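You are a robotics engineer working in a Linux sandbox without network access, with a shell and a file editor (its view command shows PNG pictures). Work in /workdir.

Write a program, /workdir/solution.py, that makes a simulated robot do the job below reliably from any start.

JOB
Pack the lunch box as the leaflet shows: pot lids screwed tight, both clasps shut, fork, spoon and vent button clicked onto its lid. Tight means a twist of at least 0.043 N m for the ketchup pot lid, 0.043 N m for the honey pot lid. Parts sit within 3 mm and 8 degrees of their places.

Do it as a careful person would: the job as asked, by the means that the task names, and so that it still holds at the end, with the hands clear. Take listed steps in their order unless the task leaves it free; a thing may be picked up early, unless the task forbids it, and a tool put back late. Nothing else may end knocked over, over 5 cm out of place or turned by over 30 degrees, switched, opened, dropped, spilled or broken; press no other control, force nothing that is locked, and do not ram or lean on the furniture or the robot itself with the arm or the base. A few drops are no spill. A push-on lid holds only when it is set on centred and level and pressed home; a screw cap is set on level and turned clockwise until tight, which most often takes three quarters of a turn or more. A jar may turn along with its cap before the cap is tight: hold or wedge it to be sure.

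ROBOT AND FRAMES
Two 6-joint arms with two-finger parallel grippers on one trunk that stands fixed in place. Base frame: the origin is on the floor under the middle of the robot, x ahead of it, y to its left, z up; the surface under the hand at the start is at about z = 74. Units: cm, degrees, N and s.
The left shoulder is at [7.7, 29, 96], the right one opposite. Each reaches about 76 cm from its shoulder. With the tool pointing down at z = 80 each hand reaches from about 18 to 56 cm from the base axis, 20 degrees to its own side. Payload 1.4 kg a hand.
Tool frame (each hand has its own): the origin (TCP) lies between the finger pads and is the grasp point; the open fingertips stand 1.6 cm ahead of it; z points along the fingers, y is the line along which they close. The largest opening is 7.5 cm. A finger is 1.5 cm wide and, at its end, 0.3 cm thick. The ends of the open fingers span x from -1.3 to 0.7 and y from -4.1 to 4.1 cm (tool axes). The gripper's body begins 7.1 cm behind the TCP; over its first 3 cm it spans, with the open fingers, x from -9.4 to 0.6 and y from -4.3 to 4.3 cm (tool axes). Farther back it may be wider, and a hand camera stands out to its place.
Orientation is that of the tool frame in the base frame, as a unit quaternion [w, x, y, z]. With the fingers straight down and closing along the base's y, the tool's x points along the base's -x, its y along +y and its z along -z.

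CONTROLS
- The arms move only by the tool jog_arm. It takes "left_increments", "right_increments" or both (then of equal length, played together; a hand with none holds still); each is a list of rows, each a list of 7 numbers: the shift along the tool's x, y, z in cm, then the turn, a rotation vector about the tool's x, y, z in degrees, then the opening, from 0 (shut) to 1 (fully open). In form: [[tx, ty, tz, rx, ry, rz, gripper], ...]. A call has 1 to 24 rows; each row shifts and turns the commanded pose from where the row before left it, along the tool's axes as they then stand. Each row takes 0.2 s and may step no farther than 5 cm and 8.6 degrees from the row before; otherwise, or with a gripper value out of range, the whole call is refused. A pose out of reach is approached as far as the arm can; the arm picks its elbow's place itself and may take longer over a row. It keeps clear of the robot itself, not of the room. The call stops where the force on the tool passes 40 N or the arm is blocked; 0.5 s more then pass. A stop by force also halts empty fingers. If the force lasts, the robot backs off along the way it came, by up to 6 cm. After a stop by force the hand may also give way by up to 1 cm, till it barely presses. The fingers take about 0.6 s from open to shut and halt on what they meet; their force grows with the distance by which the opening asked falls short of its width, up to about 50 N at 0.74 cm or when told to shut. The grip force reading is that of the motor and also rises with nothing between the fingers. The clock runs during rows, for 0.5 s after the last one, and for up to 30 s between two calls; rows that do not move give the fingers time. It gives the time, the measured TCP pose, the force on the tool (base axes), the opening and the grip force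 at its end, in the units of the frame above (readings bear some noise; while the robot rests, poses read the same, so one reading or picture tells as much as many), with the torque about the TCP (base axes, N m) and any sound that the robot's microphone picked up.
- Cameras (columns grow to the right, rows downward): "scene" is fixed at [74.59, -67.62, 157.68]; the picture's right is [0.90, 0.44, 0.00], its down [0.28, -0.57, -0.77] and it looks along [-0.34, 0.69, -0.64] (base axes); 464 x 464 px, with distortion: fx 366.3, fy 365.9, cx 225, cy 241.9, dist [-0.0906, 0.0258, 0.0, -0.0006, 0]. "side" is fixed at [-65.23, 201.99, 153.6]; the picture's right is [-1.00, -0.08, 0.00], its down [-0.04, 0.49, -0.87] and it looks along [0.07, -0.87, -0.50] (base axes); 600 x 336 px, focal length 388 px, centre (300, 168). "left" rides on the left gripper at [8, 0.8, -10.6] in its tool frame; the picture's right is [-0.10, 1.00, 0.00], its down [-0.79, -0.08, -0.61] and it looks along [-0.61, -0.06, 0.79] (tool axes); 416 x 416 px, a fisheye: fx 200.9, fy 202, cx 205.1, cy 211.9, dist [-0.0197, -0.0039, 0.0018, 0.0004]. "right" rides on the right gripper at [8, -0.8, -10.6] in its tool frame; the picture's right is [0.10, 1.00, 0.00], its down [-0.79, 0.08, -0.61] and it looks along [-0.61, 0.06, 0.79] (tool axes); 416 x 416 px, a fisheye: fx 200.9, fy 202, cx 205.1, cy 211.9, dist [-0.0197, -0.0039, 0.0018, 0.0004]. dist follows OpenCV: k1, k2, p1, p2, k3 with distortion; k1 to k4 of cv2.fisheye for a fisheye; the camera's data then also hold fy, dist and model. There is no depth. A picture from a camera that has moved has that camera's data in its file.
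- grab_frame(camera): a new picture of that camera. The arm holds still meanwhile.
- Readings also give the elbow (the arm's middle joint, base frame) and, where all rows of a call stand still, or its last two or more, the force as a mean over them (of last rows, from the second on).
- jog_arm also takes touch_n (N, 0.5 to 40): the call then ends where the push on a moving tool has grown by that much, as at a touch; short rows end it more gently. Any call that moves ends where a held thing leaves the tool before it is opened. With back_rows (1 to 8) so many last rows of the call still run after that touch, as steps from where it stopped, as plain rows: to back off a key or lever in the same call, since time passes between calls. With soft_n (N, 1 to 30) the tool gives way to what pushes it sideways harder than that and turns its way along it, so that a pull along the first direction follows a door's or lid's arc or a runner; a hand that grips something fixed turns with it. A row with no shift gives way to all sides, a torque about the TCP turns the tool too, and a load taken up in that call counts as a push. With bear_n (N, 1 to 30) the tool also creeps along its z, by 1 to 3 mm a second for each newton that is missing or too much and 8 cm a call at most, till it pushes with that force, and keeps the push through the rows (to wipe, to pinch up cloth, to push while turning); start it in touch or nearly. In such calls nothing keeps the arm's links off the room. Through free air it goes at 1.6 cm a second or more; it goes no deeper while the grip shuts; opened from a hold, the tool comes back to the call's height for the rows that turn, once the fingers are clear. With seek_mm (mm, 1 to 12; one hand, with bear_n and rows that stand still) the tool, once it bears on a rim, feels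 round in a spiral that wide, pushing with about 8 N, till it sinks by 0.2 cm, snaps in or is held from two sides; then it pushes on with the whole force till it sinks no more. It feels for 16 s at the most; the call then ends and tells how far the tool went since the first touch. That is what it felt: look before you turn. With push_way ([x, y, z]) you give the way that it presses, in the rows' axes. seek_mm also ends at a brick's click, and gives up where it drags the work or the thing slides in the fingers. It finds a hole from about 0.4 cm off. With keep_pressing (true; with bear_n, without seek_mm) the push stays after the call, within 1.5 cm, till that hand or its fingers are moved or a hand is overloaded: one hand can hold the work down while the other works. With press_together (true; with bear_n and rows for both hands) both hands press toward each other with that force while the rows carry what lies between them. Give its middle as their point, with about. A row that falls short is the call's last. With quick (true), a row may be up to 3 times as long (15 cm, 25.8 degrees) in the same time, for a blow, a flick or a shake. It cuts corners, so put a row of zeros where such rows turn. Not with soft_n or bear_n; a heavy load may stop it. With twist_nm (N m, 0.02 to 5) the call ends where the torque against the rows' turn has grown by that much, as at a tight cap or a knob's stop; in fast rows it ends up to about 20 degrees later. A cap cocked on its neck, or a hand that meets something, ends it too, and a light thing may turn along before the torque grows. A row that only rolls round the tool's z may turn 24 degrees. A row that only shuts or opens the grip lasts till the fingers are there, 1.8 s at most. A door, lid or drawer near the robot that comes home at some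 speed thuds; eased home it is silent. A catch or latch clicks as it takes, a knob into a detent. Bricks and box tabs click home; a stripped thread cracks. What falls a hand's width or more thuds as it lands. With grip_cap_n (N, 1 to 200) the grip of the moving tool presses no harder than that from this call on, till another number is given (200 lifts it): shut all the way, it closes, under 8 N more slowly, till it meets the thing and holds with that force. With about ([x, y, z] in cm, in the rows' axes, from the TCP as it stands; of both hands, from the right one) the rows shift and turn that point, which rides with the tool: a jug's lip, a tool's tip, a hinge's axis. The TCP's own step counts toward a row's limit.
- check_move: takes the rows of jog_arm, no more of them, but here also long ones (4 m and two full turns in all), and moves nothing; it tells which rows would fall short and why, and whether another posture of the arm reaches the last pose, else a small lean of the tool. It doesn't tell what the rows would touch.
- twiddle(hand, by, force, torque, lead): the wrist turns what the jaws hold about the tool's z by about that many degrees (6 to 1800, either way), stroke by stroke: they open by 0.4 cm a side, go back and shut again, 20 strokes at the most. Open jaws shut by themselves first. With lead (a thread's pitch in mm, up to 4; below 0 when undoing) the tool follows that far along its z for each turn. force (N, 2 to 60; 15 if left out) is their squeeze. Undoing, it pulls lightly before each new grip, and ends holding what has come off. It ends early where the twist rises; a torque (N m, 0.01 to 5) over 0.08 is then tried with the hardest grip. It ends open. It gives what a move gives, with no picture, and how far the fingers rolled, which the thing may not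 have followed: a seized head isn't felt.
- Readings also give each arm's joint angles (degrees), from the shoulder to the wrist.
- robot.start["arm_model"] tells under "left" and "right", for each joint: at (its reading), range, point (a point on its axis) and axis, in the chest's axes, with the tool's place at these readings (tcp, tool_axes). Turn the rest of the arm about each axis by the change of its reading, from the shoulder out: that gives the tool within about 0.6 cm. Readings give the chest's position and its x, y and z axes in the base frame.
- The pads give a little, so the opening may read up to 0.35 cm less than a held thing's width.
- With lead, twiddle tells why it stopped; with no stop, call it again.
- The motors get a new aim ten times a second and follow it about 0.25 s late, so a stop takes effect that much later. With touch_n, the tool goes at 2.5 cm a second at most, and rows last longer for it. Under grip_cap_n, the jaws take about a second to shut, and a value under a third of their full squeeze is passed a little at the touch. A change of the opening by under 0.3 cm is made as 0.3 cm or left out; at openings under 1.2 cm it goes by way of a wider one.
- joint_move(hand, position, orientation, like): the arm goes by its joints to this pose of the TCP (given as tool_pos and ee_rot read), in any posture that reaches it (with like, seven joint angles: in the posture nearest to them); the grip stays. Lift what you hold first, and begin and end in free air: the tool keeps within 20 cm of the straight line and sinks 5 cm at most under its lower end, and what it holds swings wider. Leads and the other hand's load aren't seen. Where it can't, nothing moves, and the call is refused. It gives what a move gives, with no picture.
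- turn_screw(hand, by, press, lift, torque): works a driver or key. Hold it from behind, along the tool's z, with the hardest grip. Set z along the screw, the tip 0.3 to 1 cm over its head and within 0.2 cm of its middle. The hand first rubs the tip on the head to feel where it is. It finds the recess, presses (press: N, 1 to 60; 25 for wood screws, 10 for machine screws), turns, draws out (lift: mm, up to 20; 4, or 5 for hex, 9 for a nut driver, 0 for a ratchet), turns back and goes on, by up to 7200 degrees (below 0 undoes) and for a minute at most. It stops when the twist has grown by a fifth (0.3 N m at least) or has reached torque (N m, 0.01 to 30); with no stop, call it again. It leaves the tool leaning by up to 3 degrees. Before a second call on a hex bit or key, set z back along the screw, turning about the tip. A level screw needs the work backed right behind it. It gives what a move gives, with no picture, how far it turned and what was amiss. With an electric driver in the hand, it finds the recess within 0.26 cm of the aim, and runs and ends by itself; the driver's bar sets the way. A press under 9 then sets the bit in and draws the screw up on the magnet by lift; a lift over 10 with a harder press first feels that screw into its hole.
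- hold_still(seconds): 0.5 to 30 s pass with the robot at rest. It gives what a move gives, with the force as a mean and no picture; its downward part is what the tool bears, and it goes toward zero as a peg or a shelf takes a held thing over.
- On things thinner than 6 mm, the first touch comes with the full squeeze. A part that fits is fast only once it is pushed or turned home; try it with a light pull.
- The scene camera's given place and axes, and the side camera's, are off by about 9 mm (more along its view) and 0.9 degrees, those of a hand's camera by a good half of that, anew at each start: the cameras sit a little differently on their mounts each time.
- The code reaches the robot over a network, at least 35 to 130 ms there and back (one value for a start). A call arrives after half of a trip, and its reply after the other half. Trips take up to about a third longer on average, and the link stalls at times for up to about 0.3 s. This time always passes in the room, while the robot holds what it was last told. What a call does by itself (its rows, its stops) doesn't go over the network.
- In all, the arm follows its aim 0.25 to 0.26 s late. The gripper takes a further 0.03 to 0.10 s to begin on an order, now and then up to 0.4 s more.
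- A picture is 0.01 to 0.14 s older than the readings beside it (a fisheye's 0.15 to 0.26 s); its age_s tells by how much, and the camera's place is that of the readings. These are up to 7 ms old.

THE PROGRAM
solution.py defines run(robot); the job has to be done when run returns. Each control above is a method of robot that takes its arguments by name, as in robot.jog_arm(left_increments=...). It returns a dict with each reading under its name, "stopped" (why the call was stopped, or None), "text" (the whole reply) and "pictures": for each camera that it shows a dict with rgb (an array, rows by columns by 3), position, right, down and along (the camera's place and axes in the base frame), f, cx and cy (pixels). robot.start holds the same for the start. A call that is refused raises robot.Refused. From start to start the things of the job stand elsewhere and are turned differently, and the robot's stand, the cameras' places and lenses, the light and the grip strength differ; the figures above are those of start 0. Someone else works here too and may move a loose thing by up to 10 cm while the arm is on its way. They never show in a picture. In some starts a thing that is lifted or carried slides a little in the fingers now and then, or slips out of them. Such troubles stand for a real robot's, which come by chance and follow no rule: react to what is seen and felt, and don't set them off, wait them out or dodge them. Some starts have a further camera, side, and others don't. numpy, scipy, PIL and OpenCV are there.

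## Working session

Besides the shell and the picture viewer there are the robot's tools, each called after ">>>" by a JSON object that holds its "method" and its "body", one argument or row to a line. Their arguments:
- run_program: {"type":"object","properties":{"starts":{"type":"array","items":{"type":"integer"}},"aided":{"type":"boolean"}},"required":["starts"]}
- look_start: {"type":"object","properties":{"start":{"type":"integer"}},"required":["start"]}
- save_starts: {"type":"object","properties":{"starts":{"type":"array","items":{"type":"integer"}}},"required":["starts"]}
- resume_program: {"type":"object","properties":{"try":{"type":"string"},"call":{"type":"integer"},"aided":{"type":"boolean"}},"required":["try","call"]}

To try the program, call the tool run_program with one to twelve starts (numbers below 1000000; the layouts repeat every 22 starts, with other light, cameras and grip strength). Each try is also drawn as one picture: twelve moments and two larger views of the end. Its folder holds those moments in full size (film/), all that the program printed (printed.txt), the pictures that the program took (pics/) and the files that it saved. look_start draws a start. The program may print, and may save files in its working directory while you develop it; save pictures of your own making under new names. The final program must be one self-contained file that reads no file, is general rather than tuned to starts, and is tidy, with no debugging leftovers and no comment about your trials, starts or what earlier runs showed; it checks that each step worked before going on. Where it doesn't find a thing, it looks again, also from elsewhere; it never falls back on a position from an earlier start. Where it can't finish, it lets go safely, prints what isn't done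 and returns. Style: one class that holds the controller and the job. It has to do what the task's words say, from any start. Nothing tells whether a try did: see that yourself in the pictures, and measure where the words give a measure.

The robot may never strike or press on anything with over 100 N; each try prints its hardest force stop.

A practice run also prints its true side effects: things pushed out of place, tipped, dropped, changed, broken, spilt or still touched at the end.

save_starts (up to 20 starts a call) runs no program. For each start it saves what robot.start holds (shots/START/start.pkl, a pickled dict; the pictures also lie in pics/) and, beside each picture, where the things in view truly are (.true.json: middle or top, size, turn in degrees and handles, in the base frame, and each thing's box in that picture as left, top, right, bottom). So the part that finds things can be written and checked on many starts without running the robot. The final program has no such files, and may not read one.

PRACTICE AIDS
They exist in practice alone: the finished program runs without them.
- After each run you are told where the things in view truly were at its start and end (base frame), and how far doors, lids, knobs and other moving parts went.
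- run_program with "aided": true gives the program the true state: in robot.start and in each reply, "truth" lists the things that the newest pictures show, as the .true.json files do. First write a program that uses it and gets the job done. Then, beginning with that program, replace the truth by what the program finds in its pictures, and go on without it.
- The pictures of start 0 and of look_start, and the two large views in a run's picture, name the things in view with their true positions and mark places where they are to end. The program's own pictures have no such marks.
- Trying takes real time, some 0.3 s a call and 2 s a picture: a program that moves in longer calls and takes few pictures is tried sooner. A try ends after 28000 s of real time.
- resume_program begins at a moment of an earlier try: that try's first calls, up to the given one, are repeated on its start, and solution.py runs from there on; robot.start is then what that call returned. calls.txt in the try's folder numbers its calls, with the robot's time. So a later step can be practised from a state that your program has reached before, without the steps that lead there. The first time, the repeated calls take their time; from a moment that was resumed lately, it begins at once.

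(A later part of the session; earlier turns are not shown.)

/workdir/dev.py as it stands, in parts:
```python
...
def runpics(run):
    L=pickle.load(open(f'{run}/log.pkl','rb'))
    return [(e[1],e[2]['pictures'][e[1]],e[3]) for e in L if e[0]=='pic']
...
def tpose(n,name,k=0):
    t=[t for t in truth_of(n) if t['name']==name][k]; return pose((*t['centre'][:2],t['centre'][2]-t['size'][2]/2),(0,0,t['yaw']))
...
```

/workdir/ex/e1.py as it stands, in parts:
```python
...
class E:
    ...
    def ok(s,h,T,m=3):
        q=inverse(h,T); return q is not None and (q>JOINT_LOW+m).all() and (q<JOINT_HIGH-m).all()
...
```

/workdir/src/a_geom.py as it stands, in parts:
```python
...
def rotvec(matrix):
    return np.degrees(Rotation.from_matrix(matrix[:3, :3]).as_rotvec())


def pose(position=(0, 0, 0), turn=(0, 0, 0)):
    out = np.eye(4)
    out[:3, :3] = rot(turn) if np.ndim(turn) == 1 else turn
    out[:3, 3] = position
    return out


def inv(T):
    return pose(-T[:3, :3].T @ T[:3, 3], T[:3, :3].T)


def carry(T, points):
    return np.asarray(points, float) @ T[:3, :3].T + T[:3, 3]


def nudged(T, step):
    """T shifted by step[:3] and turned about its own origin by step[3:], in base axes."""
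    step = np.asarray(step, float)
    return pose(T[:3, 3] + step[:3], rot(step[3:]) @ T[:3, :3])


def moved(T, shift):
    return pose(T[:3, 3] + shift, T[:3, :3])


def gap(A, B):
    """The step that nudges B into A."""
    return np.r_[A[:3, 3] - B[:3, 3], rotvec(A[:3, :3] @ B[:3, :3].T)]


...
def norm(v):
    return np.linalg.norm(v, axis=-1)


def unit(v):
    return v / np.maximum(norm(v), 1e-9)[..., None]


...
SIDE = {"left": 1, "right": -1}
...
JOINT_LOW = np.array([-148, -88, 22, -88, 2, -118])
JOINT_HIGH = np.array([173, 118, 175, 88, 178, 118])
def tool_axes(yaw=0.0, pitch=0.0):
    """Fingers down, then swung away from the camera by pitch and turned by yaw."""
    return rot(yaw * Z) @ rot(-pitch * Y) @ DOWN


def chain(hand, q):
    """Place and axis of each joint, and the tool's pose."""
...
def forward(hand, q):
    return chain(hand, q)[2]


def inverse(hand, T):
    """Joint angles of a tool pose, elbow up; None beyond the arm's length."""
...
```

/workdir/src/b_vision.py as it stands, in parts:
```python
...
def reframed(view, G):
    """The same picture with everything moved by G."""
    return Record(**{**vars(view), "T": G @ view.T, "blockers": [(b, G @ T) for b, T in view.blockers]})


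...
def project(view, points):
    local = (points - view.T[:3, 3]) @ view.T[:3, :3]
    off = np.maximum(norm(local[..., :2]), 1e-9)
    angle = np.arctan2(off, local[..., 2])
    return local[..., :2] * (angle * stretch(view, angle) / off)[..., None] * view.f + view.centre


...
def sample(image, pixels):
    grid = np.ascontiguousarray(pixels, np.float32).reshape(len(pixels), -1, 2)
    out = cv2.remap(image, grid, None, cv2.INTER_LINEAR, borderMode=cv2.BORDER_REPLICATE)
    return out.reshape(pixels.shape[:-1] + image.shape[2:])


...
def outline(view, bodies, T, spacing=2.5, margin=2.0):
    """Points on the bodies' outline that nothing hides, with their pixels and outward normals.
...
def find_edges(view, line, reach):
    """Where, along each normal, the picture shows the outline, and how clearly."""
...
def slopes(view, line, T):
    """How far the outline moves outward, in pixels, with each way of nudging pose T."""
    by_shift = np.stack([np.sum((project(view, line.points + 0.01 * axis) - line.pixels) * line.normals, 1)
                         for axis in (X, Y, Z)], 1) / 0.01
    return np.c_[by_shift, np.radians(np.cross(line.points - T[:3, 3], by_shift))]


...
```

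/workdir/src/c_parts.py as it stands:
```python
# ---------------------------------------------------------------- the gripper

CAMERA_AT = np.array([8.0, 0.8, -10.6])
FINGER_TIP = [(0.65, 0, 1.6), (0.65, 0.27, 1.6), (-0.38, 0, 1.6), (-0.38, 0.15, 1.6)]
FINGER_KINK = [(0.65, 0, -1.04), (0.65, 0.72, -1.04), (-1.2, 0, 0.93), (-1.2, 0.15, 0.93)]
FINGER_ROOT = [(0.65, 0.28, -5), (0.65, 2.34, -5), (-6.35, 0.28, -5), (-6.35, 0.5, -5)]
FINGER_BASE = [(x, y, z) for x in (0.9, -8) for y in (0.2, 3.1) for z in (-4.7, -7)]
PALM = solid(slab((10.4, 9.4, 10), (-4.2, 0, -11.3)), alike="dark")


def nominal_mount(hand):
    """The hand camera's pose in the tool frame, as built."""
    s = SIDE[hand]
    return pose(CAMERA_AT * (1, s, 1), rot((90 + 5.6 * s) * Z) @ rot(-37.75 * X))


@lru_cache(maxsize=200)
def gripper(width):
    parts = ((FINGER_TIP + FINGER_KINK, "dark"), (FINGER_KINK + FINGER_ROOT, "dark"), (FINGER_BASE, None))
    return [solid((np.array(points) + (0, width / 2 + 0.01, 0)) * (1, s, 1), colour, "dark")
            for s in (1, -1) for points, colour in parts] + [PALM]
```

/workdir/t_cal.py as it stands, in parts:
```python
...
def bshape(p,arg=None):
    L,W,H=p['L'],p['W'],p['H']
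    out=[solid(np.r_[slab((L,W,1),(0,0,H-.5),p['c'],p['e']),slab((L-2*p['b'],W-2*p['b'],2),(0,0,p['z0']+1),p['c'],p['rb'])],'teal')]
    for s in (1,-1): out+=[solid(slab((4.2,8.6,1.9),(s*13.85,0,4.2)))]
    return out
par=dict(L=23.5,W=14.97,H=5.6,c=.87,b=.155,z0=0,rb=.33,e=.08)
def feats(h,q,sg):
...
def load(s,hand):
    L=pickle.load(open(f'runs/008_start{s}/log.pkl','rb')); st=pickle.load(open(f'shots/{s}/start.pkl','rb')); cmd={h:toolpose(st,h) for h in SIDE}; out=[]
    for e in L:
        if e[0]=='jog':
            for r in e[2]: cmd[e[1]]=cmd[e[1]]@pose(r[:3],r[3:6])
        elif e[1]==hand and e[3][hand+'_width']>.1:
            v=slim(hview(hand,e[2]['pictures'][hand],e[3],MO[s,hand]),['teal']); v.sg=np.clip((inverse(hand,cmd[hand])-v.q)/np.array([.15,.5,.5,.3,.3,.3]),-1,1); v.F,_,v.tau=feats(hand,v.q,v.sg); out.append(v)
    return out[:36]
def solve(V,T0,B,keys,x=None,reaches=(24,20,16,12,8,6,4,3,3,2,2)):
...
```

```bash
cd /workdir && cat > t_cal3.py <<'E'
from t_cal import *
import copy
keep=pickle.load(open('cal.pkl','rb')); B=bshape(par)
def lens(v,y):
    return Record(**{**vars(v),'f':v.f*(1+y[0]/100)*np.array([1,1+y[4]/100]),'centre':v.centre+y[1:3],'dist':v.dist+[y[3]/100,0,0,0]})
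def solve2(V,T0,B,keys,x,ls):
    names=[k for k in V[0].F if k[0] in keys or k in keys]; sig=np.r_[[V[0].F[k][1] for k in names],ls]; x=np.r_[[x.get(k,0.) for k in names],np.zeros(5)]; n=len(names)
    for reach in (4,3,3,2,2):
        terms=[]
        for v in V:
            A=np.array([v.F[k][0] for k in names]).T; tool=nudged(v.tool,A@x[:n]); w=lens(reframed(v,tool@inv(v.tool)),x[n:])
            l=outline(w,B,T0); e,wt=find_edges(w,l,reach)
            JL=np.array([np.sum((project(lens(w,d*.1),l.points)-l.pixels)*l.normals,1)/.1 for d in np.eye(5)]).T
            terms.append((np.c_[-slopes(w,l,tool)@A,JL],e,wt))
        S,e,wt=map(np.concatenate,zip(*terms)); step=0*x
        for width in (reach,.5*reach,.3*reach):
            t=wt/(1+((e-S@step)/max(width,.8))**2)**2/1.5**2; N=S.T@(S*t[:,None])+np.diag(1/sig**2); step=np.linalg.solve(N,S.T@(t*e)-x/sig**2)
        x=x+step
    r=e-S@step; m=wt*(np.abs(r)<1.2)
    print('%.3f %.3f'%(m.mean(),np.sqrt(m@r**2/m.sum())),' '.join('%s %.2f'%kv for kv in zip(names,x) if kv[0][0] in 'mrgpb'),'lens',x[n:],np.sqrt(np.diag(np.linalg.inv(N)))[n:])
for (s,h),y in keep.items():
    V=load(s,h); T0=tpose(s,'lunch box')
    solve2(V,T0,B,'oprmgtb',y,[2,3,3,2,1])
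E
python3 t_cal3.py
```

```text
0.761 0.465 g1 0.04 g2 -0.16 g3 0.41 g4 -0.22 g5 0.00 b0 -0.12 b1 -0.05 b2 -0.00 b3 -0.05 b4 -0.04 b5 -0.10 p0 0.42 r0 0.19 m0 -0.14 p1 -0.49 r1 -0.39 m1 -0.12 p2 -0.20 r2 -0.02 m2 -0.14 lens [-0.7   1.65 -1.88 -0.01  0.14] [0.19 0.53 0.57 0.12 0.11]
0.923 0.411 g1 0.04 g2 -0.01 g3 0.02 g4 0.36 g5 0.00 b0 -0.16 b1 -0.03 b2 -0.03 b3 -0.03 b4 -0.10 b5 -0.02 p0 -0.72 r0 0.01 m0 -0.10 p1 0.40 r1 -0.40 m1 -0.00 p2 -0.15 r2 0.01 m2 -0.14 lens [-0.54  0.61 -1.8  -0.01 -0.21] [0.19 0.54 0.62 0.12 0.12]
0.828 0.435 g1 0.07 g2 0.07 g3 0.22 g4 0.69 g5 0.00 b0 -0.19 b1 -0.03 b2 -0.00 b3 -0.03 b4 -0.09 b5 -0.07 p0 0.66 r0 0.21 m0 0.07 p1 -0.11 r1 -0.56 m1 -0.33 p2 -0.18 r2 0.02 m2 -0.00 lens [-0.44  0.59 -1.16  0.05  0.05] [0.22 0.65 0.7  0.16 0.12]
0.841 0.493 g1 0.04 g2 -0.02 g3 -0.28 g4 -0.43 g5 0.00 b0 -0.10 b1 -0.01 b2 0.03 b3 -0.01 b4 -0.07 b5 0.09 p0 -0.04 r0 -0.40 m0 -0.07 p1 0.12 r1 -0.33 m1 -0.01 p2 -0.10 r2 -0.01 m2 -0.01 lens [-1.46  0.7  -3.25 -0.16 -0.28] [0.21 0.58 0.67 0.14 0.12]
0.832 0.404 g1 0.05 g2 0.02 g3 0.20 g4 0.27 g5 0.00 b0 -0.16 b1 -0.02 b2 0.01 b3 0.01 b4 -0.07 b5 -0.09 p0 -0.16 r0 0.60 m0 0.12 p1 -0.02 r1 -0.41 m1 -0.20 p2 -0.01 r2 -0.01 m2 0.01 lens [-0.48  0.56 -1.88  0.08 -0.12] [0.21 0.62 0.68 0.16 0.12]
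0.910 0.419 g1 0.06 g2 0.05 g3 0.00 g4 0.30 g5 0.00 b0 -0.14 b1 -0.05 b2 0.02 b3 0.00 b4 -0.03 b5 0.03 p0 0.62 r0 -0.26 m0 -0.01 p1 0.15 r1 -0.83 m1 -0.24 p2 -0.12 r2 -0.02 m2 -0.02 lens [-0.68  0.81 -1.78 -0.15  0.02] [0.17 0.57 0.65 0.13 0.1 ]
```

```bash
cd /workdir && cat > t_circ.py <<'E'
from dev import *
from scipy.optimize import least_squares
for s in (0,3,9):
  for hand in SIDE:
    P=[p for p in runpics(f'runs/008_start{s}') if p[0]==hand]; m=np.mean([p[1]['rgb'].mean(2) for p in P],0).astype(np.float32); pts=[]
    for a in np.radians(np.arange(0,360,1.)):
        r=np.arange(205,235,.1); g=np.c_[205+r*np.cos(a),212+r*np.sin(a)]
        v=sample(m,g[None])[0]; ok=(g>1).all(1)&(g<414).all(1)
        if v[0]<60 or not ok[0] or v[ok][-1]>12: continue
        k=np.argmin(np.diff(cv2.GaussianBlur(v[ok][:,None],(0,0),8)[:,0]))
        if 25<k<ok.sum()-25: pts.append(g[k]+.05)
    pts=np.array(pts); f=least_squares(lambda x:norm((pts-x[:2])/(200.9,202))*201.5-x[2],[205,212,220],loss='soft_l1',f_scale=.3); print(s,hand,len(pts),f.x,np.std(f.fun))
E
python3 t_circ.py
```

```text
0 left 186 [205.13 211.97 220.03] 0.1529396270590807
0 right 189 [205.12 211.97 219.88] 0.19417540377593426
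3 left 186 [205.12 211.98 219.99] 0.15900628608636413
3 right 182 [205.11 211.99 220.44] 0.11410978941789485
9 left 182 [205.13 211.98 220.2 ] 0.13177402644515918
9 right 186 [205.11 211.99 220.03] 0.1516157579537666
```

```bash
cd /workdir && cat > t_cal4.py <<'E'
from t_cal import *
keep=pickle.load(open('cal.pkl','rb'))
def solve3(V,T0,par,keys,x):
    pn=['L','W','H','b','rb','c']; par=dict(par); p0=dict(par)
    names=[k for k in V[0].F if k[0] in keys or k in keys]; sig=np.r_[[V[0].F[k][1] for k in names],[.3]*len(pn)]; x=np.r_[[x.get(k,0.) for k in names],np.zeros(len(pn))]; n=len(names)
    for reach in (4,3,2,2):
        terms=[]; par={**p0,**{k:p0[k]+x[n+i] for i,k in enumerate(pn)}}; B=bshape(par); Bs=[bshape({**par,k:par[k]+.02}) for k in pn]
        for v in V:
            A=np.array([v.F[k][0] for k in names]).T; tool=nudged(v.tool,A@x[:n]); w=reframed(v,tool@inv(v.tool))
            l=outline(w,B,T0); e,wt=find_edges(w,l,reach); w0=Record(**{**vars(w),'blockers':[]}); JL=[]
            for Bk in Bs:
                m=outline(w0,Bk[:1],T0,.7); d,j=cKDTree(m.pixels).query(l.pixels); ok=(d<1.2)&(np.sum(m.normals[j]*l.normals,1)>.95)
                JL.append(np.where(ok,np.sum((m.pixels[j]-l.pixels)*unit(l.normals+m.normals[j]),1)/.02,0))
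            terms.append((np.c_[-slopes(w,l,tool)@A,np.array(JL).T],e,wt))
        S,e,wt=map(np.concatenate,zip(*terms)); step=0*x
        for width in (reach,.5*reach,.3*reach):
            t=wt/(1+((e-S@step)/max(width,.8))**2)**2/1.5**2; N=S.T@(S*t[:,None])+np.diag(1/sig**2); step=np.linalg.solve(N,S.T@(t*e)-x/sig**2)
        x=x+step
    r=e-S@step; m=wt*(np.abs(r)<1.2)
    print('%.3f %.3f'%(m.mean(),np.sqrt(m@r**2/m.sum())),' '.join('%s %.2f'%kv for kv in zip(names,x) if kv[0][0] in 'mrgpt'),'dims',pn,x[n:])
for (s,h),y in keep.items():
    V=load(s,h); T0=tpose(s,'lunch box')
    solve3(V,T0,par,'oprmgtb',y)
E
python3 t_cal4.py
```

```text
0.767 0.482 g1 0.04 g2 -0.16 g3 0.54 g4 0.37 g5 0.00 p0 0.36 r0 -0.01 m0 0.16 t0 -0.04 p1 -0.46 r1 -0.42 m1 -0.40 t1 -0.03 p2 0.21 r2 -0.01 m2 -0.00 t2 -0.06 dims ['L', 'W', 'H', 'b', 'rb', 'c'] [ 0.26  0.1  -0.15  0.03 -0.03  0.26]
0.921 0.408 g1 0.05 g2 -0.00 g3 0.23 g4 0.93 g5 0.00 p0 -0.68 r0 0.17 m0 0.02 t0 -0.04 p1 0.30 r1 -0.48 m1 -0.41 t1 0.01 p2 -0.08 r2 0.01 m2 -0.11 t2 -0.14 dims ['L', 'W', 'H', 'b', 'rb', 'c'] [ 0.04  0.02 -0.1  -0.03 -0.01  0.1 ]
0.834 0.444 g1 0.07 g2 0.03 g3 0.41 g4 1.00 g5 0.00 p0 0.62 r0 0.09 m0 0.23 t0 -0.01 p1 -0.02 r1 -0.60 m1 -0.51 t1 0.04 p2 -0.04 r2 0.02 m2 0.03 t2 -0.03 dims ['L', 'W', 'H', 'b', 'rb', 'c'] [ 0.09  0.03  0.1   0.12 -0.1  -0.02]
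0.870 0.492 g1 0.10 g2 -0.06 g3 0.37 g4 1.10 g5 0.00 p0 0.14 r0 -0.13 m0 -0.05 t0 -0.09 p1 0.11 r1 -0.53 m1 -0.62 t1 -0.01 p2 0.12 r2 -0.01 m2 0.05 t2 -0.15 dims ['L', 'W', 'H', 'b', 'rb', 'c'] [ 0.02  0.06 -0.05  0.33 -0.32  0.26]
0.834 0.414 g1 0.07 g2 0.04 g3 0.42 g4 0.79 g5 0.00 p0 -0.10 r0 0.42 m0 0.30 t0 -0.05 p1 -0.05 r1 -0.47 m1 -0.59 t1 0.04 p2 -0.08 r2 -0.01 m2 0.05 t2 -0.00 dims ['L', 'W', 'H', 'b', 'rb', 'c'] [-0.04 -0.05 -0.07  0.07 -0.16 -0.02]
0.923 0.402 g1 0.07 g2 0.02 g3 0.29 g4 0.91 g5 0.00 p0 0.63 r0 -0.12 m0 0.24 t0 -0.06 p1 0.07 r1 -1.02 m1 -0.58 t1 0.08 p2 -0.02 r2 -0.01 m2 0.01 t2 -0.17 dims ['L', 'W', 'H', 'b', 'rb', 'c'] [ 0.08  0.06 -0.02  0.16 -0.22  0.09]
```

```bash
cd /workdir
cat >> src/a_geom.py <<'E'


# What sets the true tool apart from the read one, as rows of six: the joints' zero errors, their
# sag per N m, their slack, a nudge of the shoulder and a nudge of the tool.
ERRORS_MEAN = np.array([[0] * 6, [0, 0.07, 0, 0.4, 0.7, 0], [-0.14, -0.03, 0, -0.02, -0.07, -0.04],
                        [0, 0, 0, 0, -0.55, 0], [0, 0, -0.08, 0.15, -0.5, 0]])
ERRORS_SPREAD = np.array([[0.8, 1.4, 1.4, 1.8, 1.8, 1.8], [0.01, 0.04, 0.08, 0.25, 0.4, 0.1], [0.04] * 6,
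                          [0.15, 0.15, 0.15, 0.25, 0.3, 0.05], [0.05, 0.05, 0.08, 0.2, 0.2, 0.1]])
LINK_MASSES = np.array([0, 1.4, 1.0, 0.47, 0.4, 0.7])
JOINT_PLAY = np.array([0.3, 0.8, 0.8, 0.5, 0.45, 0.5])


def jacobian(hand, q):
    """How the tool is nudged by one degree of each joint."""
    places, axes, T = chain(hand, q)
    return np.c_[np.cross(np.radians(axes), T[:3, 3] - places), axes].T


def gravity_torques(hand, q):
    places, axes, T = chain(hand, q)
    middles = np.r_[(places[:4] + places[1:5]) / 2, [places[4], carry(T, (-4.4, 0, -10))]]
    beyond = np.triu(np.ones((6, 6))) * LINK_MASSES
    moments = beyond @ middles - beyond.sum(1)[:, None] * places
    return 0.0981 * np.sum(np.cross(moments, -Z) * axes, 1)


def shoulder_nudge(hand, step):
    shoulder = pose((6, 30 * SIDE[hand], 96))
    return nudged(shoulder, step) @ inv(shoulder)


def true_tool(hand, q, way, errors):
    """Where the tool really is at joint readings q, which were last driven the given way."""
    zero, sag, slack, shoulder, tool = errors
    links = q + zero + sag * gravity_torques(hand, q + zero) + slack * way
    return shoulder_nudge(hand, shoulder) @ forward(hand, links) @ pose(tool[:3], tool[3:])


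def true_joints(hand, T, errors):
    """The joint readings that really bring the tool to T, leaving the slack aside."""
    zero, sag, _, shoulder, tool = errors
    links = inverse(hand, inv(shoulder_nudge(hand, shoulder)) @ T @ inv(pose(tool[:3], tool[3:])))
    return None if links is None else links - zero - sag * gravity_torques(hand, links)


def shifted_origin(lever):
    """Turns a nudge of a frame into the same motion of a frame that lies `lever` farther on."""
    out = np.eye(6)
    out[:3, 3:] = np.radians(np.cross(np.eye(3), lever).T)
    return out


def error_slopes(hand, q, way):
    """How the tool is nudged by each of the arm's errors."""
    J, T = jacobian(hand, q), forward(hand, q)
    return np.c_[J, J * gravity_torques(hand, q), J * way,
                 shifted_origin(T[:3, 3] - (6, 30 * SIDE[hand], 96)), np.kron(np.eye(2), T[:3, :3])]
E
cat > src/d_control.py <<'E'
class Trouble(Exception):
    pass


class LunchPacker:
    """Drives both arms by what their cameras show, and packs the box step by step."""

    def __init__(self, robot):
        self.robot = robot
        self.arms = [Record(hand=hand, slots=slice(30 * i, 30 * i + 30), mount=nominal_mount(hand),
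                            aim=None, opening=1.0, held=None, gains=np.ones(3)) for i, hand in enumerate(SIDE)]
        self.state = np.r_[ERRORS_MEAN.ravel(), ERRORS_MEAN.ravel()]
        self.doubt = np.diag(np.r_[ERRORS_SPREAD.ravel(), ERRORS_SPREAD.ravel(), np.ones(6)] ** 2)
        self.read(robot.start)

    # ------------------------------------------------------------ moving

    def read(self, reply):
        for arm in self.arms:
            w, *xyz = reply[arm.hand + "_ee_rot"]
            arm.q = inverse(arm.hand, pose(reply[arm.hand + "_tool_pos"], Rotation.from_quat([*xyz, w]).as_matrix()))
            if arm.q is None:
                arm.q = np.delete(reply[arm.hand + "_joint angles"], 2)
            if arm.aim is None:
                arm.aim = arm.q.copy()
            arm.width = reply[arm.hand + "_width"]
            arm.force = np.array(reply.get(arm.hand + "_mean force", reply[arm.hand + "_wrist_force"]))
        self.reply = reply

    def errors(self, arm):
        return self.state[arm.slots].reshape(5, 6)

    @staticmethod
    def way(arm):
        return np.clip(2 * (arm.aim - arm.q) / JOINT_PLAY, -1, 1)

    def tool(self, arm):
        """The true pose of the tool, as far as it is known."""
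        return true_tool(arm.hand, arm.q, self.way(arm), self.errors(arm))

    def joints(self, arm, T, margin=0.0):
        """The joint readings for a true tool pose; None where it is out of reach."""
        q = true_joints(arm.hand, T, self.errors(arm))
        return q if q is not None and (q > JOINT_LOW + margin).all() and (q < JOINT_HIGH - margin).all() else None

    def rows(self, arm, aims):
        """The rows that take the arm's command through these joint angles."""
        rows, last = [], arm.aim
        for aim in aims:
            step = gap(forward(arm.hand, aim), forward(arm.hand, last))
            count = int(max(norm(step[:3]) / 4.6, norm(step[3:]) / 8.0)) + 1
            poses = [forward(arm.hand, last + (aim - last) * k / count) for k in range(count + 1)]
            for before, after in zip(poses, poses[1:]):
                change = inv(before) @ after
                rows.append([*map(float, change[:3, 3]), *map(float, rotvec(change)), float(arm.opening)])
            last = aim
        arm.aim = last
        return rows

    def send(self, *moves, rest=1, **options):
        """Plays (arm, joint aims) pairs together; tells why the robot stopped early, if it did."""
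        rows = {arm.hand: self.rows(arm, aims) for arm, aims in moves}
        count = max(map(len, rows.values())) + rest
        for arm, _ in moves:
            rows[arm.hand] += [[0.0] * 6 + [float(arm.opening)]] * (count - len(rows[arm.hand]))
        for first in range(0, count, 24):
            self.read(self.robot.jog_arm(**{hand + "_increments": part[first:first + 24]
                                            for hand, part in rows.items()}, **options))
            if self.reply["stopped"]:
                return self.reply["stopped"]
        return None

    def led(self, arm, path):
        """Joint aims that run ahead of the path by what the joints' friction holds back."""
        aims, last, lead = [], arm.q, arm.aim - arm.q
        slack = self.errors(arm)[2]
        for q in path:
            way = np.where(np.abs(q - last) > 0.04, np.sign(q - last), 0)
            lead = np.where(way == 0, lead, way * (JOINT_PLAY - slack))
            last = np.where(way == 0, last, q)
            aims.append(last + lead)
        return aims

    def line(self, arm, start, end, pace):
        """Joint angles along a straight line of the tool, easing off at both ends."""
        first, last = (true_joints(arm.hand, T, self.errors(arm)) for T in (start, end))
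        if last is None:
            raise Trouble("a place is out of reach")
        first = arm.q if first is None else first
        count = int(max(norm(end[:3, 3] - start[:3, 3]) / pace, np.abs(last - first).max() / min(3 * pace, 7))) + 1
        count += count // 3
        path = []
        for k in range(1, count + 1):
            part = k / count - 0.25 * np.sin(2 * np.pi * k / count) / np.pi
            blend = first + (last - first) * part
            T = true_tool(arm.hand, blend, 0, self.errors(arm))
            T[:3, 3] = start[:3, 3] + (end[:3, 3] - start[:3, 3]) * part
            q = self.joints(arm, T)
            path.append(blend if q is None else q)
        return path

    def go(self, arm, *poses, pace=3.0, **options):
        """Moves the tool through true poses, `pace` cm to a row."""
        path, start = [], self.tool(arm)
        for end in poses:
            path += self.line(arm, start, end, pace)
            start = end
        return self.send((arm, self.led(arm, path)), **options)

    def settle(self, arm, T, within=0.05, tries=5):
        """Creeps up to a true pose against the joints' friction."""
        for _ in range(tries):
            miss = gap(T, self.tool(arm))
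            if norm(miss[:3]) < within and norm(miss[3:]) < 7 * within:
                break
            wanted = np.linalg.solve(jacobian(arm.hand, arm.q), miss)
            way = np.sign(wanted) * (np.abs(wanted) > 0.035)
            lead = arm.aim - arm.q
            self.send((arm, [arm.q + np.where(way == 0, lead, way * np.maximum(way * lead, 0.8 * JOINT_PLAY) + wanted)]))

E
cat > build.py <<'E'
#!/usr/bin/env python3
import sys,glob
s='\n\n'.join(open(f).read().strip('\n')+'\n' for f in sorted(glob.glob('/workdir/src/[a-d]_*.py')))
s+=''.join('\n'+open(f).read().strip('\n')+'\n' for f in sorted(glob.glob('/workdir/src/[e-y]_*.py')))
s+='\n\n'+'\n\n'.join(open(f).read() for f in (['/workdir/ex/rec.py']+sys.argv[1:] if sys.argv[1:] else ['/workdir/src/z_run.py']))
open('/workdir/solution.py','w').write(s); compile(s,'solution.py','exec'); print(len(s.splitlines()),'lines')
E
chmod +x build.py
cat > ex/rec.py <<'E'
import pickle,os,time,traceback
np.set_printoptions(precision=2,suppress=True,linewidth=200)
class Rec:
    """records calls for offline use"""
    def __init__(s,robot): s._r=robot; s.start=robot.start; s.Refused=robot.Refused; s.n=0; s.f=open('calls.pkl','wb'); s.truth=robot.start.get('truth'); pickle.dump(('start',{},robot.start),s.f)
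    def __getattr__(s,name):
        def call(**k):
            r=getattr(s._r,name)(**k); s.n+=1
            if r.get('truth'): s.truth=r['truth']
            pickle.dump((name,k,{a:b for a,b in r.items() if a!='pictures'}),s.f); s.f.flush(); return r
        return call
E
cat > ex/e2.py <<'E'
def run(robot):
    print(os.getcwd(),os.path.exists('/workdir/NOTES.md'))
    R=Rec(robot); p=LunchPacker(R); L,A=p.arms; rng=np.random.default_rng(0)
    p.go(L,pose((27,34,100),tool_axes()))
    for k in range(10):
        T=pose((rng.uniform(38,47),rng.uniform(-15,-5),rng.uniform(86,88)),tool_axes(rng.uniform(-60,90),rng.uniform(0,20)))
        if p.joints(A,moved(T,3*Z),3) is None: continue
        p.go(A,moved(T,3*Z)); a=gap(p.tool(A),moved(T,3*Z)); p.go(A,T,pace=1); print('go',a,gap(p.tool(A),T))
        o=[]
        for i in range(5): p.settle(A,T,.0,1); o.append(gap(p.tool(A),T))
        print('  settle',*[(x[:3]*10).round(1) for x in o],o[-1][3:],'lead',A.aim-A.q)
        o=[]
        for i in range(1,5): p.go(A,moved(T,-.5*i*Z),pace=.3); o.append(gap(p.tool(A),moved(T,-.5*i*Z)))
        print('  down',*[(x[:3]*10).round(1) for x in o])
    # stiffness and stops: shut fingers on the mat
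    T=pose((31,-19,80),tool_axes(20,0)); A.opening=0; p.go(A,moved(T,8*Z),T)
    p.go(A,moved(T,-2*Z),pace=.5)
    def rep(t): print(t,p.tool(A)[:3,3],'lead',A.aim-A.q,'F',A.force,p.reply['right_torque'],p.reply['stopped'])
    rep('above')
    for z in (3,4,5,6,8,10): p.go(A,moved(T,-z*Z),pace=.5,rest=3) if 0 else p.send((A,[true_joints('right',moved(T,-z*Z),p.errors(A))]),rest=3); rep('z%d'%z)
    p.send((A,[true_joints('right',T,p.errors(A))]),rest=3); rep('up')
    p.go(A,moved(T,-1*Z),pace=.5); a0=forward('right',A.aim)
    p.go(A,moved(T,-9*Z),pace=.5,touch_n=6); rep('touch'); print(p.reply['text'][:400]); m=forward('right',A.q); print('meas',m[:3,3],rotvec(m@a0[:4,:4].T))
    r=R.jog_arm(right_increments=[[0,0,0,0,0,0,0]]*3); p.read(r); rep('still')
    r=R.jog_arm(right_increments=[[0,0,-1,0,0,0,0]]*6+[[0,0,0,0,0,0,0]]*2); p.read(r); print('after 6 up',gap(forward('right',A.q),m),'from old cmd',gap(forward('right',A.q),a0))
    A.aim=A.q.copy(); p.go(A,moved(T,-2*Z)); m0=forward('right',A.aim)
    r=R.jog_arm(right_increments=[[0,0,0,0,0,0,0]]*20,bear_n=15); p.read(r); rep('bear'); print(r['text'][:500]); m=forward('right',A.q)
    r=R.jog_arm(right_increments=[[0,0,0,0,0,0,0]]*3); p.read(r); rep('still')
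    r=R.jog_arm(right_increments=[[0,0,-1,0,0,0,0]]*6+[[0,0,0,0,0,0,0]]*2); p.read(r); print('after 6 up',gap(forward('right',A.q),m),'from old cmd',gap(forward('right',A.q),m0))
E
./build.py ex/e2.py && cat > t_k.py <<'E'
from dev import *
q=np.array([20,40,60,70,95,30.]); e=ERRORS_MEAN+ERRORS_SPREAD*np.random.default_rng(0).normal(size=(5,6)); T=true_tool('left',q,0,e); print(true_joints('left',T,e)-q, gravity_torques('left',q))
d=ERRORS_SPREAD*.1; print(gap(true_tool('left',q,1,e+d),true_tool('left',q,1,e)),error_slopes('left',q,1)@d.ravel())
import t_cal; print(t_cal.feats('left',q,np.ones(6))[2])
E
python3 t_k.py
```

```text
653 lines
[-0.   -0.01 -0.    0.   -0.    0.  ] [ 0.   10.8   5.36  0.25 -0.04 -0.  ]
[-0.15  0.06 -0.25  0.33  0.51  0.12] [-0.15  0.06 -0.25  0.33  0.51  0.12]
[ 0.   10.8   5.36  0.25 -0.04 -0.  ]
```

>>> {"method": "run_program", "body": {
  "starts": [0],
  "aided": true
}}

```text
start 0: the program ran to its end; ended at 192 s after 129 calls; force stops 1, the hardest at 48 N; side effects: none; picture: runs/009_start0/film.png
truly, at the start (base frame, cm): lunch box middle [50.6, 1.6, 77.6], turned -96.0 degrees; divider middle [51.0, -15.3, 77.5], turned -88.0 degrees; divider middle [51.2, -19.7, 77.5], turned -88.0 degrees; ice pack middle [48.3, -29.3, 75.5], turned -177.0 degrees; egg bread finger middle [58.5, -28.2, 75.6], turned -102.0 degrees; egg bread finger middle [41.5, -28.1, 75.6], turned 163.0 degrees; pink snack cup middle [30.5, 4.2, 76.1], turned -113.0 degrees; purple snack cup middle [28.2, -10.7, 76.1], turned 140.0 degrees; cherry tomato middle [38.7, -13.9, 76.2], turned -88.0 degrees; round cheese middle [53.8, 19.1, 75.8], turned -90.0 degrees; ketchup pot middle [38.5, 21.8, 76.5], turned 92.0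 degrees; honey pot middle [25.4, 36.5, 76.5], turned 170.0 degrees; lunch box lid middle [45.6, 33.3, 76.2], turned 2.0 degrees; ketchup pot lid middle [23.6, 29.4, 75.2], turned -61.0 degrees; honey pot lid middle [26.3, 45.4, 74.6], turned 23.0 degrees; lunch fork middle [37.5, 12.6, 75.3], turned -88.0 degrees
truly, at the end (base frame, cm): lunch box middle [50.6, 1.6, 77.6], turned -96.0 degrees; divider middle [51.0, -15.3, 77.5], turned -88.0 degrees; divider middle [51.2, -19.7, 77.5], turned -88.0 degrees; ice pack middle [48.3, -29.3, 75.5], turned -177.0 degrees; egg bread finger middle [58.5, -28.2, 75.6], turned -102.0 degrees; egg bread finger middle [41.5, -28.1, 75.6], turned 163.0 degrees; pink snack cup middle [30.5, 4.2, 76.1], turned -113.0 degrees; purple snack cup middle [28.2, -10.7, 76.1], turned 140.0 degrees; cherry tomato middle [38.7, -13.9, 76.2], turned -88.0 degrees; round cheese middle [53.8, 19.1, 75.8], turned -90.0 degrees; ketchup pot middle [38.5, 21.8, 76.5], turned 92.0 degrees; honey pot middle [25.4, 36.5, 76.5], turned 170.0 degrees; lunch box lid middle [45.6, 33.3, 76.2], turned 2.0 degrees; ketchup pot lid middle [23.6, 29.4, 75.2], turned -61.0 degrees; honey pot lid middle [26.3, 45.4, 74.6], turned 23.0 degrees; lunch fork middle [37.5, 12.6, 75.3], turned -88.0 degrees
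 [ 30.95 -19.    76.47] lead [-0.04  0.82  0.08 -0.93 -0.04 -0.  ] F [-1.22 -0.95  4.22] [0.03, -0.07, 0.01] None
z5 [ 30.99 -19.08  76.44] lead [ 0.08  2.42  0.51 -3.08 -0.02  0.  ] F [-3.52 -1.29 11.58] [0.01, -0.1, 0.0] None
z6 [ 31.01 -19.01  76.39] lead [-0.02  3.67  1.37 -5.7  -0.13 -0.1 ] F [-4.32 -2.24 19.95] [-0.03, -0.09, -0.03] None
z8 [ 30.83 -19.07  76.09] lead [ -0.03   6.01   2.61 -10.81  -0.13  -0.11] F [-3.51 -1.78 32.73] [0.0, -0.23, -0.02] None
z10 [ 30.48 -19.7   76.53] lead [  0.24  10.07   2.98 -17.09  -0.89   0.16] F [2.6 1.  3.7] [-0.08, -0.04, 0.02] stopped in row 2 (right hand): the force on the tool passed its limit at 48 N (the readings are from after the stop); the commanded pose is now the measured one
up [ 30.93 -19.34  85.56] lead [  0.06   4.11   8.27 -15.96  -0.75   0.22] F [ 0.79 -0.52 -2.47] [-0.02, -0.07, 0.04] None
touch [ 30.6  -19.54  76.93] lead [  0.06   9.9    3.77 -15.87   0.12  -0.1 ] F [-0.3  0.7  1.4] [-0.03, 0.04, 0.0] None
clock: 179.1
left_tool_pos: [26.81, 34.22, 99.78]
left_ee_rot: [-0.004, 0.0, 1.0, 0.007]
left_wrist_force: [-0.4, 0.0, 0.4]
left_torque: [0.02, 0.01, -0.01]
left_width: 7.49
left_grasp_force: 0.0
left_joint angles: [-9.0, -3.2, 0.0, 103.8, 79.8, 90.8, -9.0]
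left_elbow: [6.5, 30.08, 122.4]
right_tool_pos: [30.56, -19.47, 76.84]
right_ee_rot: [-0.032, -0.173, 0.984, -0.007]
right_wrist_force: [-0.3,
meas [ 30.56 -19.47  76.84] [ 0.3   0.73 -0.9 ]
still [ 30.6  -19.56  76.93] lead [  0.07   9.92   3.74 -15.86   0.12  -0.09] F [-0.28  0.87  1.66] [-0.03, 0.01, -0.01] None
after 6 up [-0.21 -0.12  5.13 -0.38  0.86  0.  ] from old cmd [ 0.09 -0.76  3.65 -2.01  2.5   0.09]
bear [ 31.12 -18.99  76.37] lead [ 0.24 -2.22  0.69  2.37 -0.62  0.62] F [-2.21 -2.17 13.99] [-0.02, -0.11, 0.06] None
clock: 188.2
left_tool_pos: [26.81, 34.22, 99.78]
left_ee_rot: [-0.004, 0.0, 1.0, 0.007]
left_wrist_force: [-0.4, 0.3, 0.4]
left_mean force: [0.08, -0.07, -0.05]
left_torque: [-0.02, -0.02, -0.01]
left_width: 7.49
left_grasp_force: 0.1
left_joint angles: [-9.0, -3.2, 0.0, 103.8, 79.8, 90.8, -9.0]
left_elbow: [6.5, 30.08, 122.4]
right_tool_pos: [31.06, -18.83, 76.3]
right_ee_rot: [-0.007, -0.176, 0.984, 0.001]
right_wrist_force: [-3.2, -2.8, 17.8]
right_mean force: [-2.21, -2.17, 13.99]
right_tor
still [ 31.12 -18.99  76.37] lead [ 0.24 -2.22  0.69  2.37 -0.62  0.62] F [-3.35 -2.53 18.15] [0.06, -0.11, 0.03] None
after 6 up [-0.59 -0.23  3.43 -0.26  0.77 -0.24] from old cmd [ 0.24 -0.24  2.4  -0.48 -0.25  0.15]
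```

```bash
cd /workdir && head -c 5000 runs/009_start0/printed.txt; python3 - <<'E'
import pickle
f=open('/workdir/runs/009_start0/calls.pkl','rb'); L=[]
try:
    while 1: L.append(pickle.load(f))
except EOFError: pass
for n,k,r in L[-4:-2]: print(n,{a:b for a,b in k.items() if 'incr' not in a},[l for l in r['text'].split('\n') if not l.startswith(('left','right_','chest','clock'))],list(r.keys())[-8:])
E
```

```text
/workdir/runs/009_start0 True
go [ 0.36 -0.17 -0.02  0.25 -0.4  -0.46] [-0.11 -0.2  -0.2  -0.1   0.38  0.27]
  settle [-0.4  0.6  0.1] [ 0.3 -0.1 -0.3] [-2.1 -1.2 -2.5] [-1.5 -0.2 -1.3] [-0.3  0.5 -0.4] [-0.13 -0.04  0.3 ] lead [-0.16  0.58 -1.02  0.54  0.4  -0.22]
  down [-1.5 -0.7 -2.3] [-2.5 -0.7 -3. ] [1.2 0.7 0.6] [-1.9 -1.1 -3.1]
go [ 0.24  0.12  0.26  0.33 -0.51  0.17] [-0.12 -0.14 -0.23 -0.45  0.26 -0.3 ]
  settle [1.5 1.7 0.3] [-0.5  0.6 -1.8] [-0.2 -0.3  0.4] [ 0.  -0.2 -0.4] [-0.7 -0.7 -0.7] [0.05 0.19 0.19] lead [-0.15  0.63 -0.88  0.43 -0.17 -0.18]
  down [-0.5 -1.  -1.7] [-2.3 -0.5 -4.1] [-1.8 -1.3 -2.1] [-1.3 -1.1 -2.5]
go [ 0.28  0.    0.23  0.31 -0.63 -0.11] [-0.21 -0.01 -0.27 -0.23  0.27 -0.41]
  settle [-1.4  0.3 -0.1] [-0.8  0.8 -0.6] [-1.2 -1.1 -1.4] [2.5 0.4 0.8] [1.  0.2 2.2] [ 0.05 -0.4   0.  ] lead [ 0.21  0.84 -0.88  0.45  0.47 -0.33]
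  down [-1.4 -0.7 -2.2] [-2.7  0.4 -2.5] [-2.3 -0.2 -2.8] [-2.3 -0.4 -2.9]
go [ 0.11  0.07  0.17  0.07 -0.29  0.25] [-0.08 -0.1  -0.15 -0.13  0.46 -0.46]
  settle [-0.2 -2.3 -3.1] [-0.2 -0.6  0.1] [1.  1.7 1.8] [-2.8 -0.5 -2. ] [ 0.   1.1 -0.4] [ 0.09  0.02 -0.04] lead [-0.33 -0.72 -0.5  -0.34 -0.39 -0.67]
  down [-0.6 -2.5 -3.7] [1.8 1.5 0.3] [-1.7 -2.2 -3.4] [-0.   2.1  0.5]
go [-0.11 -0.13 -0.27 -0.04  0.2  -0.18] [-0.26  0.12 -0.21 -0.36  0.29  0.42]
  settle [-1.   0.9 -1.9] [0.7 0.8 1.1] [ 0.7 -0.1  2.3] [-1.8 -1.  -2.5] [-1.8 -0.8 -0.9] [-0.12  0.46 -0.32] lead [ 0.07  0.74 -0.74  0.11 -0.2   0.05]
  down [-1.7 -2.6 -2.7] [-0.8  1.  -0.6] [-2.7 -2.8 -4.3] [ 0.2  1.5 -0.8]
go [-0.07 -0.05  0.05 -0.21 -0.04 -0.36] [-0.07 -0.23 -0.2  -0.05  0.14 -0.03]
  settle [-0.3 -2.  -2.7] [ 0.5  0.3 -0.6] [-2.4 -1.7 -1. ] [-0.7  0.6  0.9] [-0.9 -0.7 -0.8] [ 0.07  0.12 -0.02] lead [ 0.3   0.84  0.18 -0.3   0.55 -0.33]
  down [-1.4 -1.2 -1.4] [-2.2 -0.1 -2.7] [-1.2 -1.7 -3.1] [-0.5  1.1 -1.4]
go [ 0.   -0.11 -0.43 -0.19  0.21  0.  ] [-0.29  0.1  -0.18  0.09  0.39 -0.22]
  settle [-2.5  1.1 -1.5] [ 0.8  0.9 -0.2] [ 0.8 -0.8 -0.7] [ 0.7 -1.2 -0.8] [0.3 0.1 2.3] [ 0.01  0.03 -0.08] lead [ 0.26 -1.01 -0.18 -0.13  0.28  0.27]
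  down [-1.6 -0.5  0.1] [-1.7 -0.5 -2.1] [-2.4 -1.1 -1.7] [-2.9 -1.6 -2.6]
go [-0.06  0.05  0.17  0.01  0.07  0.19] [-0.1  -0.14 -0.14 -0.24  0.27 -0.17]
  settle [ 3.  -0.2  0. ] [-0.2 -0.7 -1.5] [-0.1 -0.1  0.8] [-0.4  0.2  0.3] [-0.5  0.5  1.5] [ 0.15 -0.08  0.19] lead [ 0.22  0.85 -0.7   0.3   0.32  0.44]
  down [-0.2 -3.4 -2.5] [-1.6 -1.3 -2.9] [ 1.5 -0.4  0.1] [-0.5 -0.7 -1.7]
go [-0.26 -0.24 -0.2  -0.43  0.66 -0.06] [-0.21 -0.06 -0.15  0.01  0.54 -0.21]
  settle [-0.   0.7 -1.6] [ 0.   0.5 -0.3] [-2.8 -1.1 -1.5] [ 0.3  0.3 -1. ] [2.5 1.4 1.2] [ 0.18 -0.23  0.08] lead [ 0.34  0.42 -0.32  0.22  0.75 -0.25]
  down [-1.2 -2.  -1.9] [-0.6 -1.4 -0.4] [-2.7 -1.5 -4. ] [1.6 0.1 0.1]
go [ 0.01  0.02  0.17  0.02  0.04 -0.21] [-0.08 -0.2  -0.26  0.21  0.48 -0.2 ]
  settle [-1.  -0.6 -0.5] [-0.9 -0.1 -1.7] [-1.2 -0.2 -0.6] [0.8 1.1 1. ] [0.7 0.8 0.8] [ 0.12 -0.1  -0.09] lead [-0.24 -0.64  0.91 -0.61 -0.3  -0.48]
  down [-0.3  0.2 -1.9] [-0.4  0.3 -0.7] [-0.4  0.2  0. ] [-1.2 -0.3 -2.1]
above [ 30.61 -19.19  77.78] lead [-0.27  0.75  0.05 -0.21  0.33 -0.59] F [0.1 0.2 0. ] [0.03, 0.06, -0.03] None
z3 [ 30.87 -19.    77.23] lead [-0.07  0.53 -0.21 -0.35 -0.04 -0.03] F [-2.45 -1.84  1.51] [0.01, 0.02, 0.0] None
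z4 [ 30.95 -19.    76.47] lead [-0.04  0.82  0.08 -0.93 -0.04 -0.  ] F [-1.22 -0.95  4.22] [0.03, -0.07, 0.01] None
z5 [ 30.99 -19.08  76.44] lead [ 0.08  2.42  0.51 -3.08 -0.02  0.  ] F [-3.52 -1.29 11.58] [0.01, -0.1, 0.0] None
z6 [ 31.01 -19.01  76.39] lead [-0.02  3.67  1.37 -5.7  -0.13 -0.1 ] F [-4.32 -2.24 19.95] [-0.03, -0.09, -0.03] None
z8 [ 30.83 -19.07  76.09] lead [ -0.03   6.01   2.61 -10.81  -0.13  -0.11] F [-3.51 -1.78 32.73] [0.0, -0.23, -0.02] None
z10 [ 30.48 -19.7   76.53] lead [  0.24  10.07   2.98 -17.09  -0.89   0.16] F [2.6 1.  3.7] [-0.08, -0.04, 0.02] stopped in row 2 (right hand): the force on the tool passed its limit at 48 N (the readings are from after the stop); the commanded pose is now the measured one
up [ 30.93 -19.34  85.56] lead [  0.06   4.11   8.27 -15.96  -0.75   0.22] F [ 0.79 -0.52 -2.47] [-0.02, -0.07, 0.04] None
touch [ 30.6  -19.54  76.93] lead [  0.06   9.9    3.77 -15.87   0.12  -0.1 ] F [-0.3  0.7  1.4] [-0.03, 0.04, 0.0] None
clock: 179.1
left_tool_pos: [26.81, 34.22, 99.78]
left_ee_rot: [-0.004, 0.0, 1.0, 0.007]
left_wrist_force: [-0.4, 0.0, 0.4]
left_torque: [0.02, 0.01, -0.01]
left_width: 7.49
left_grasp_force: 0.0
left_joint angles: [-9.0, -3.2, 0.0, 103.8, 79.8, 90.8, -9.0]
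left_elbow: [6.5, 30.08, 122.4]
right_tool_pos: [30.56, -19.47, 76.84]
right_ee_rot: [-0.032, -0.173, 0.984, -0.007]
right_wrist_force: [-0.3,
meas [ 30.56 -19.47  76.84] [ 0.3   0.73 -0.9 ]
still [ 30.6  -19.56  76.93] lead [  0.07   9.92   3.74 -15.86   0.12  -0.09] F [-0.28  0.87  1.66] [-0.03, 0.01, -0.01] None
after 6 up [-0.21 -0.12  5.13 -0.38  0.86  0.  ] from old cmd [ 0.09 -0.76  3.65 -2.01  2.5   0.09]
bear [ 31jog_arm {} ["right joints allow a turn about the tool's z of: [120.0, -130.0]", 'stops so far: 1, the hardest at 48 N'] ['right_grasp_force', 'right_joint angles', 'right_elbow', "right joints allow a turn about the tool's z of", 'chest position', 'chest axes', 'stops so far', 'truth']
jog_arm {'bear_n': 15} ["right joints allow a turn about the tool's z of: [120.0, -130.0]", 'stops so far: 1, the hardest at 48 N'] ['right_grasp_force', 'right_joint angles', 'right_elbow', "right joints allow a turn about the tool's z of", 'chest position', 'chest axes', 'stops so far', 'truth']
```

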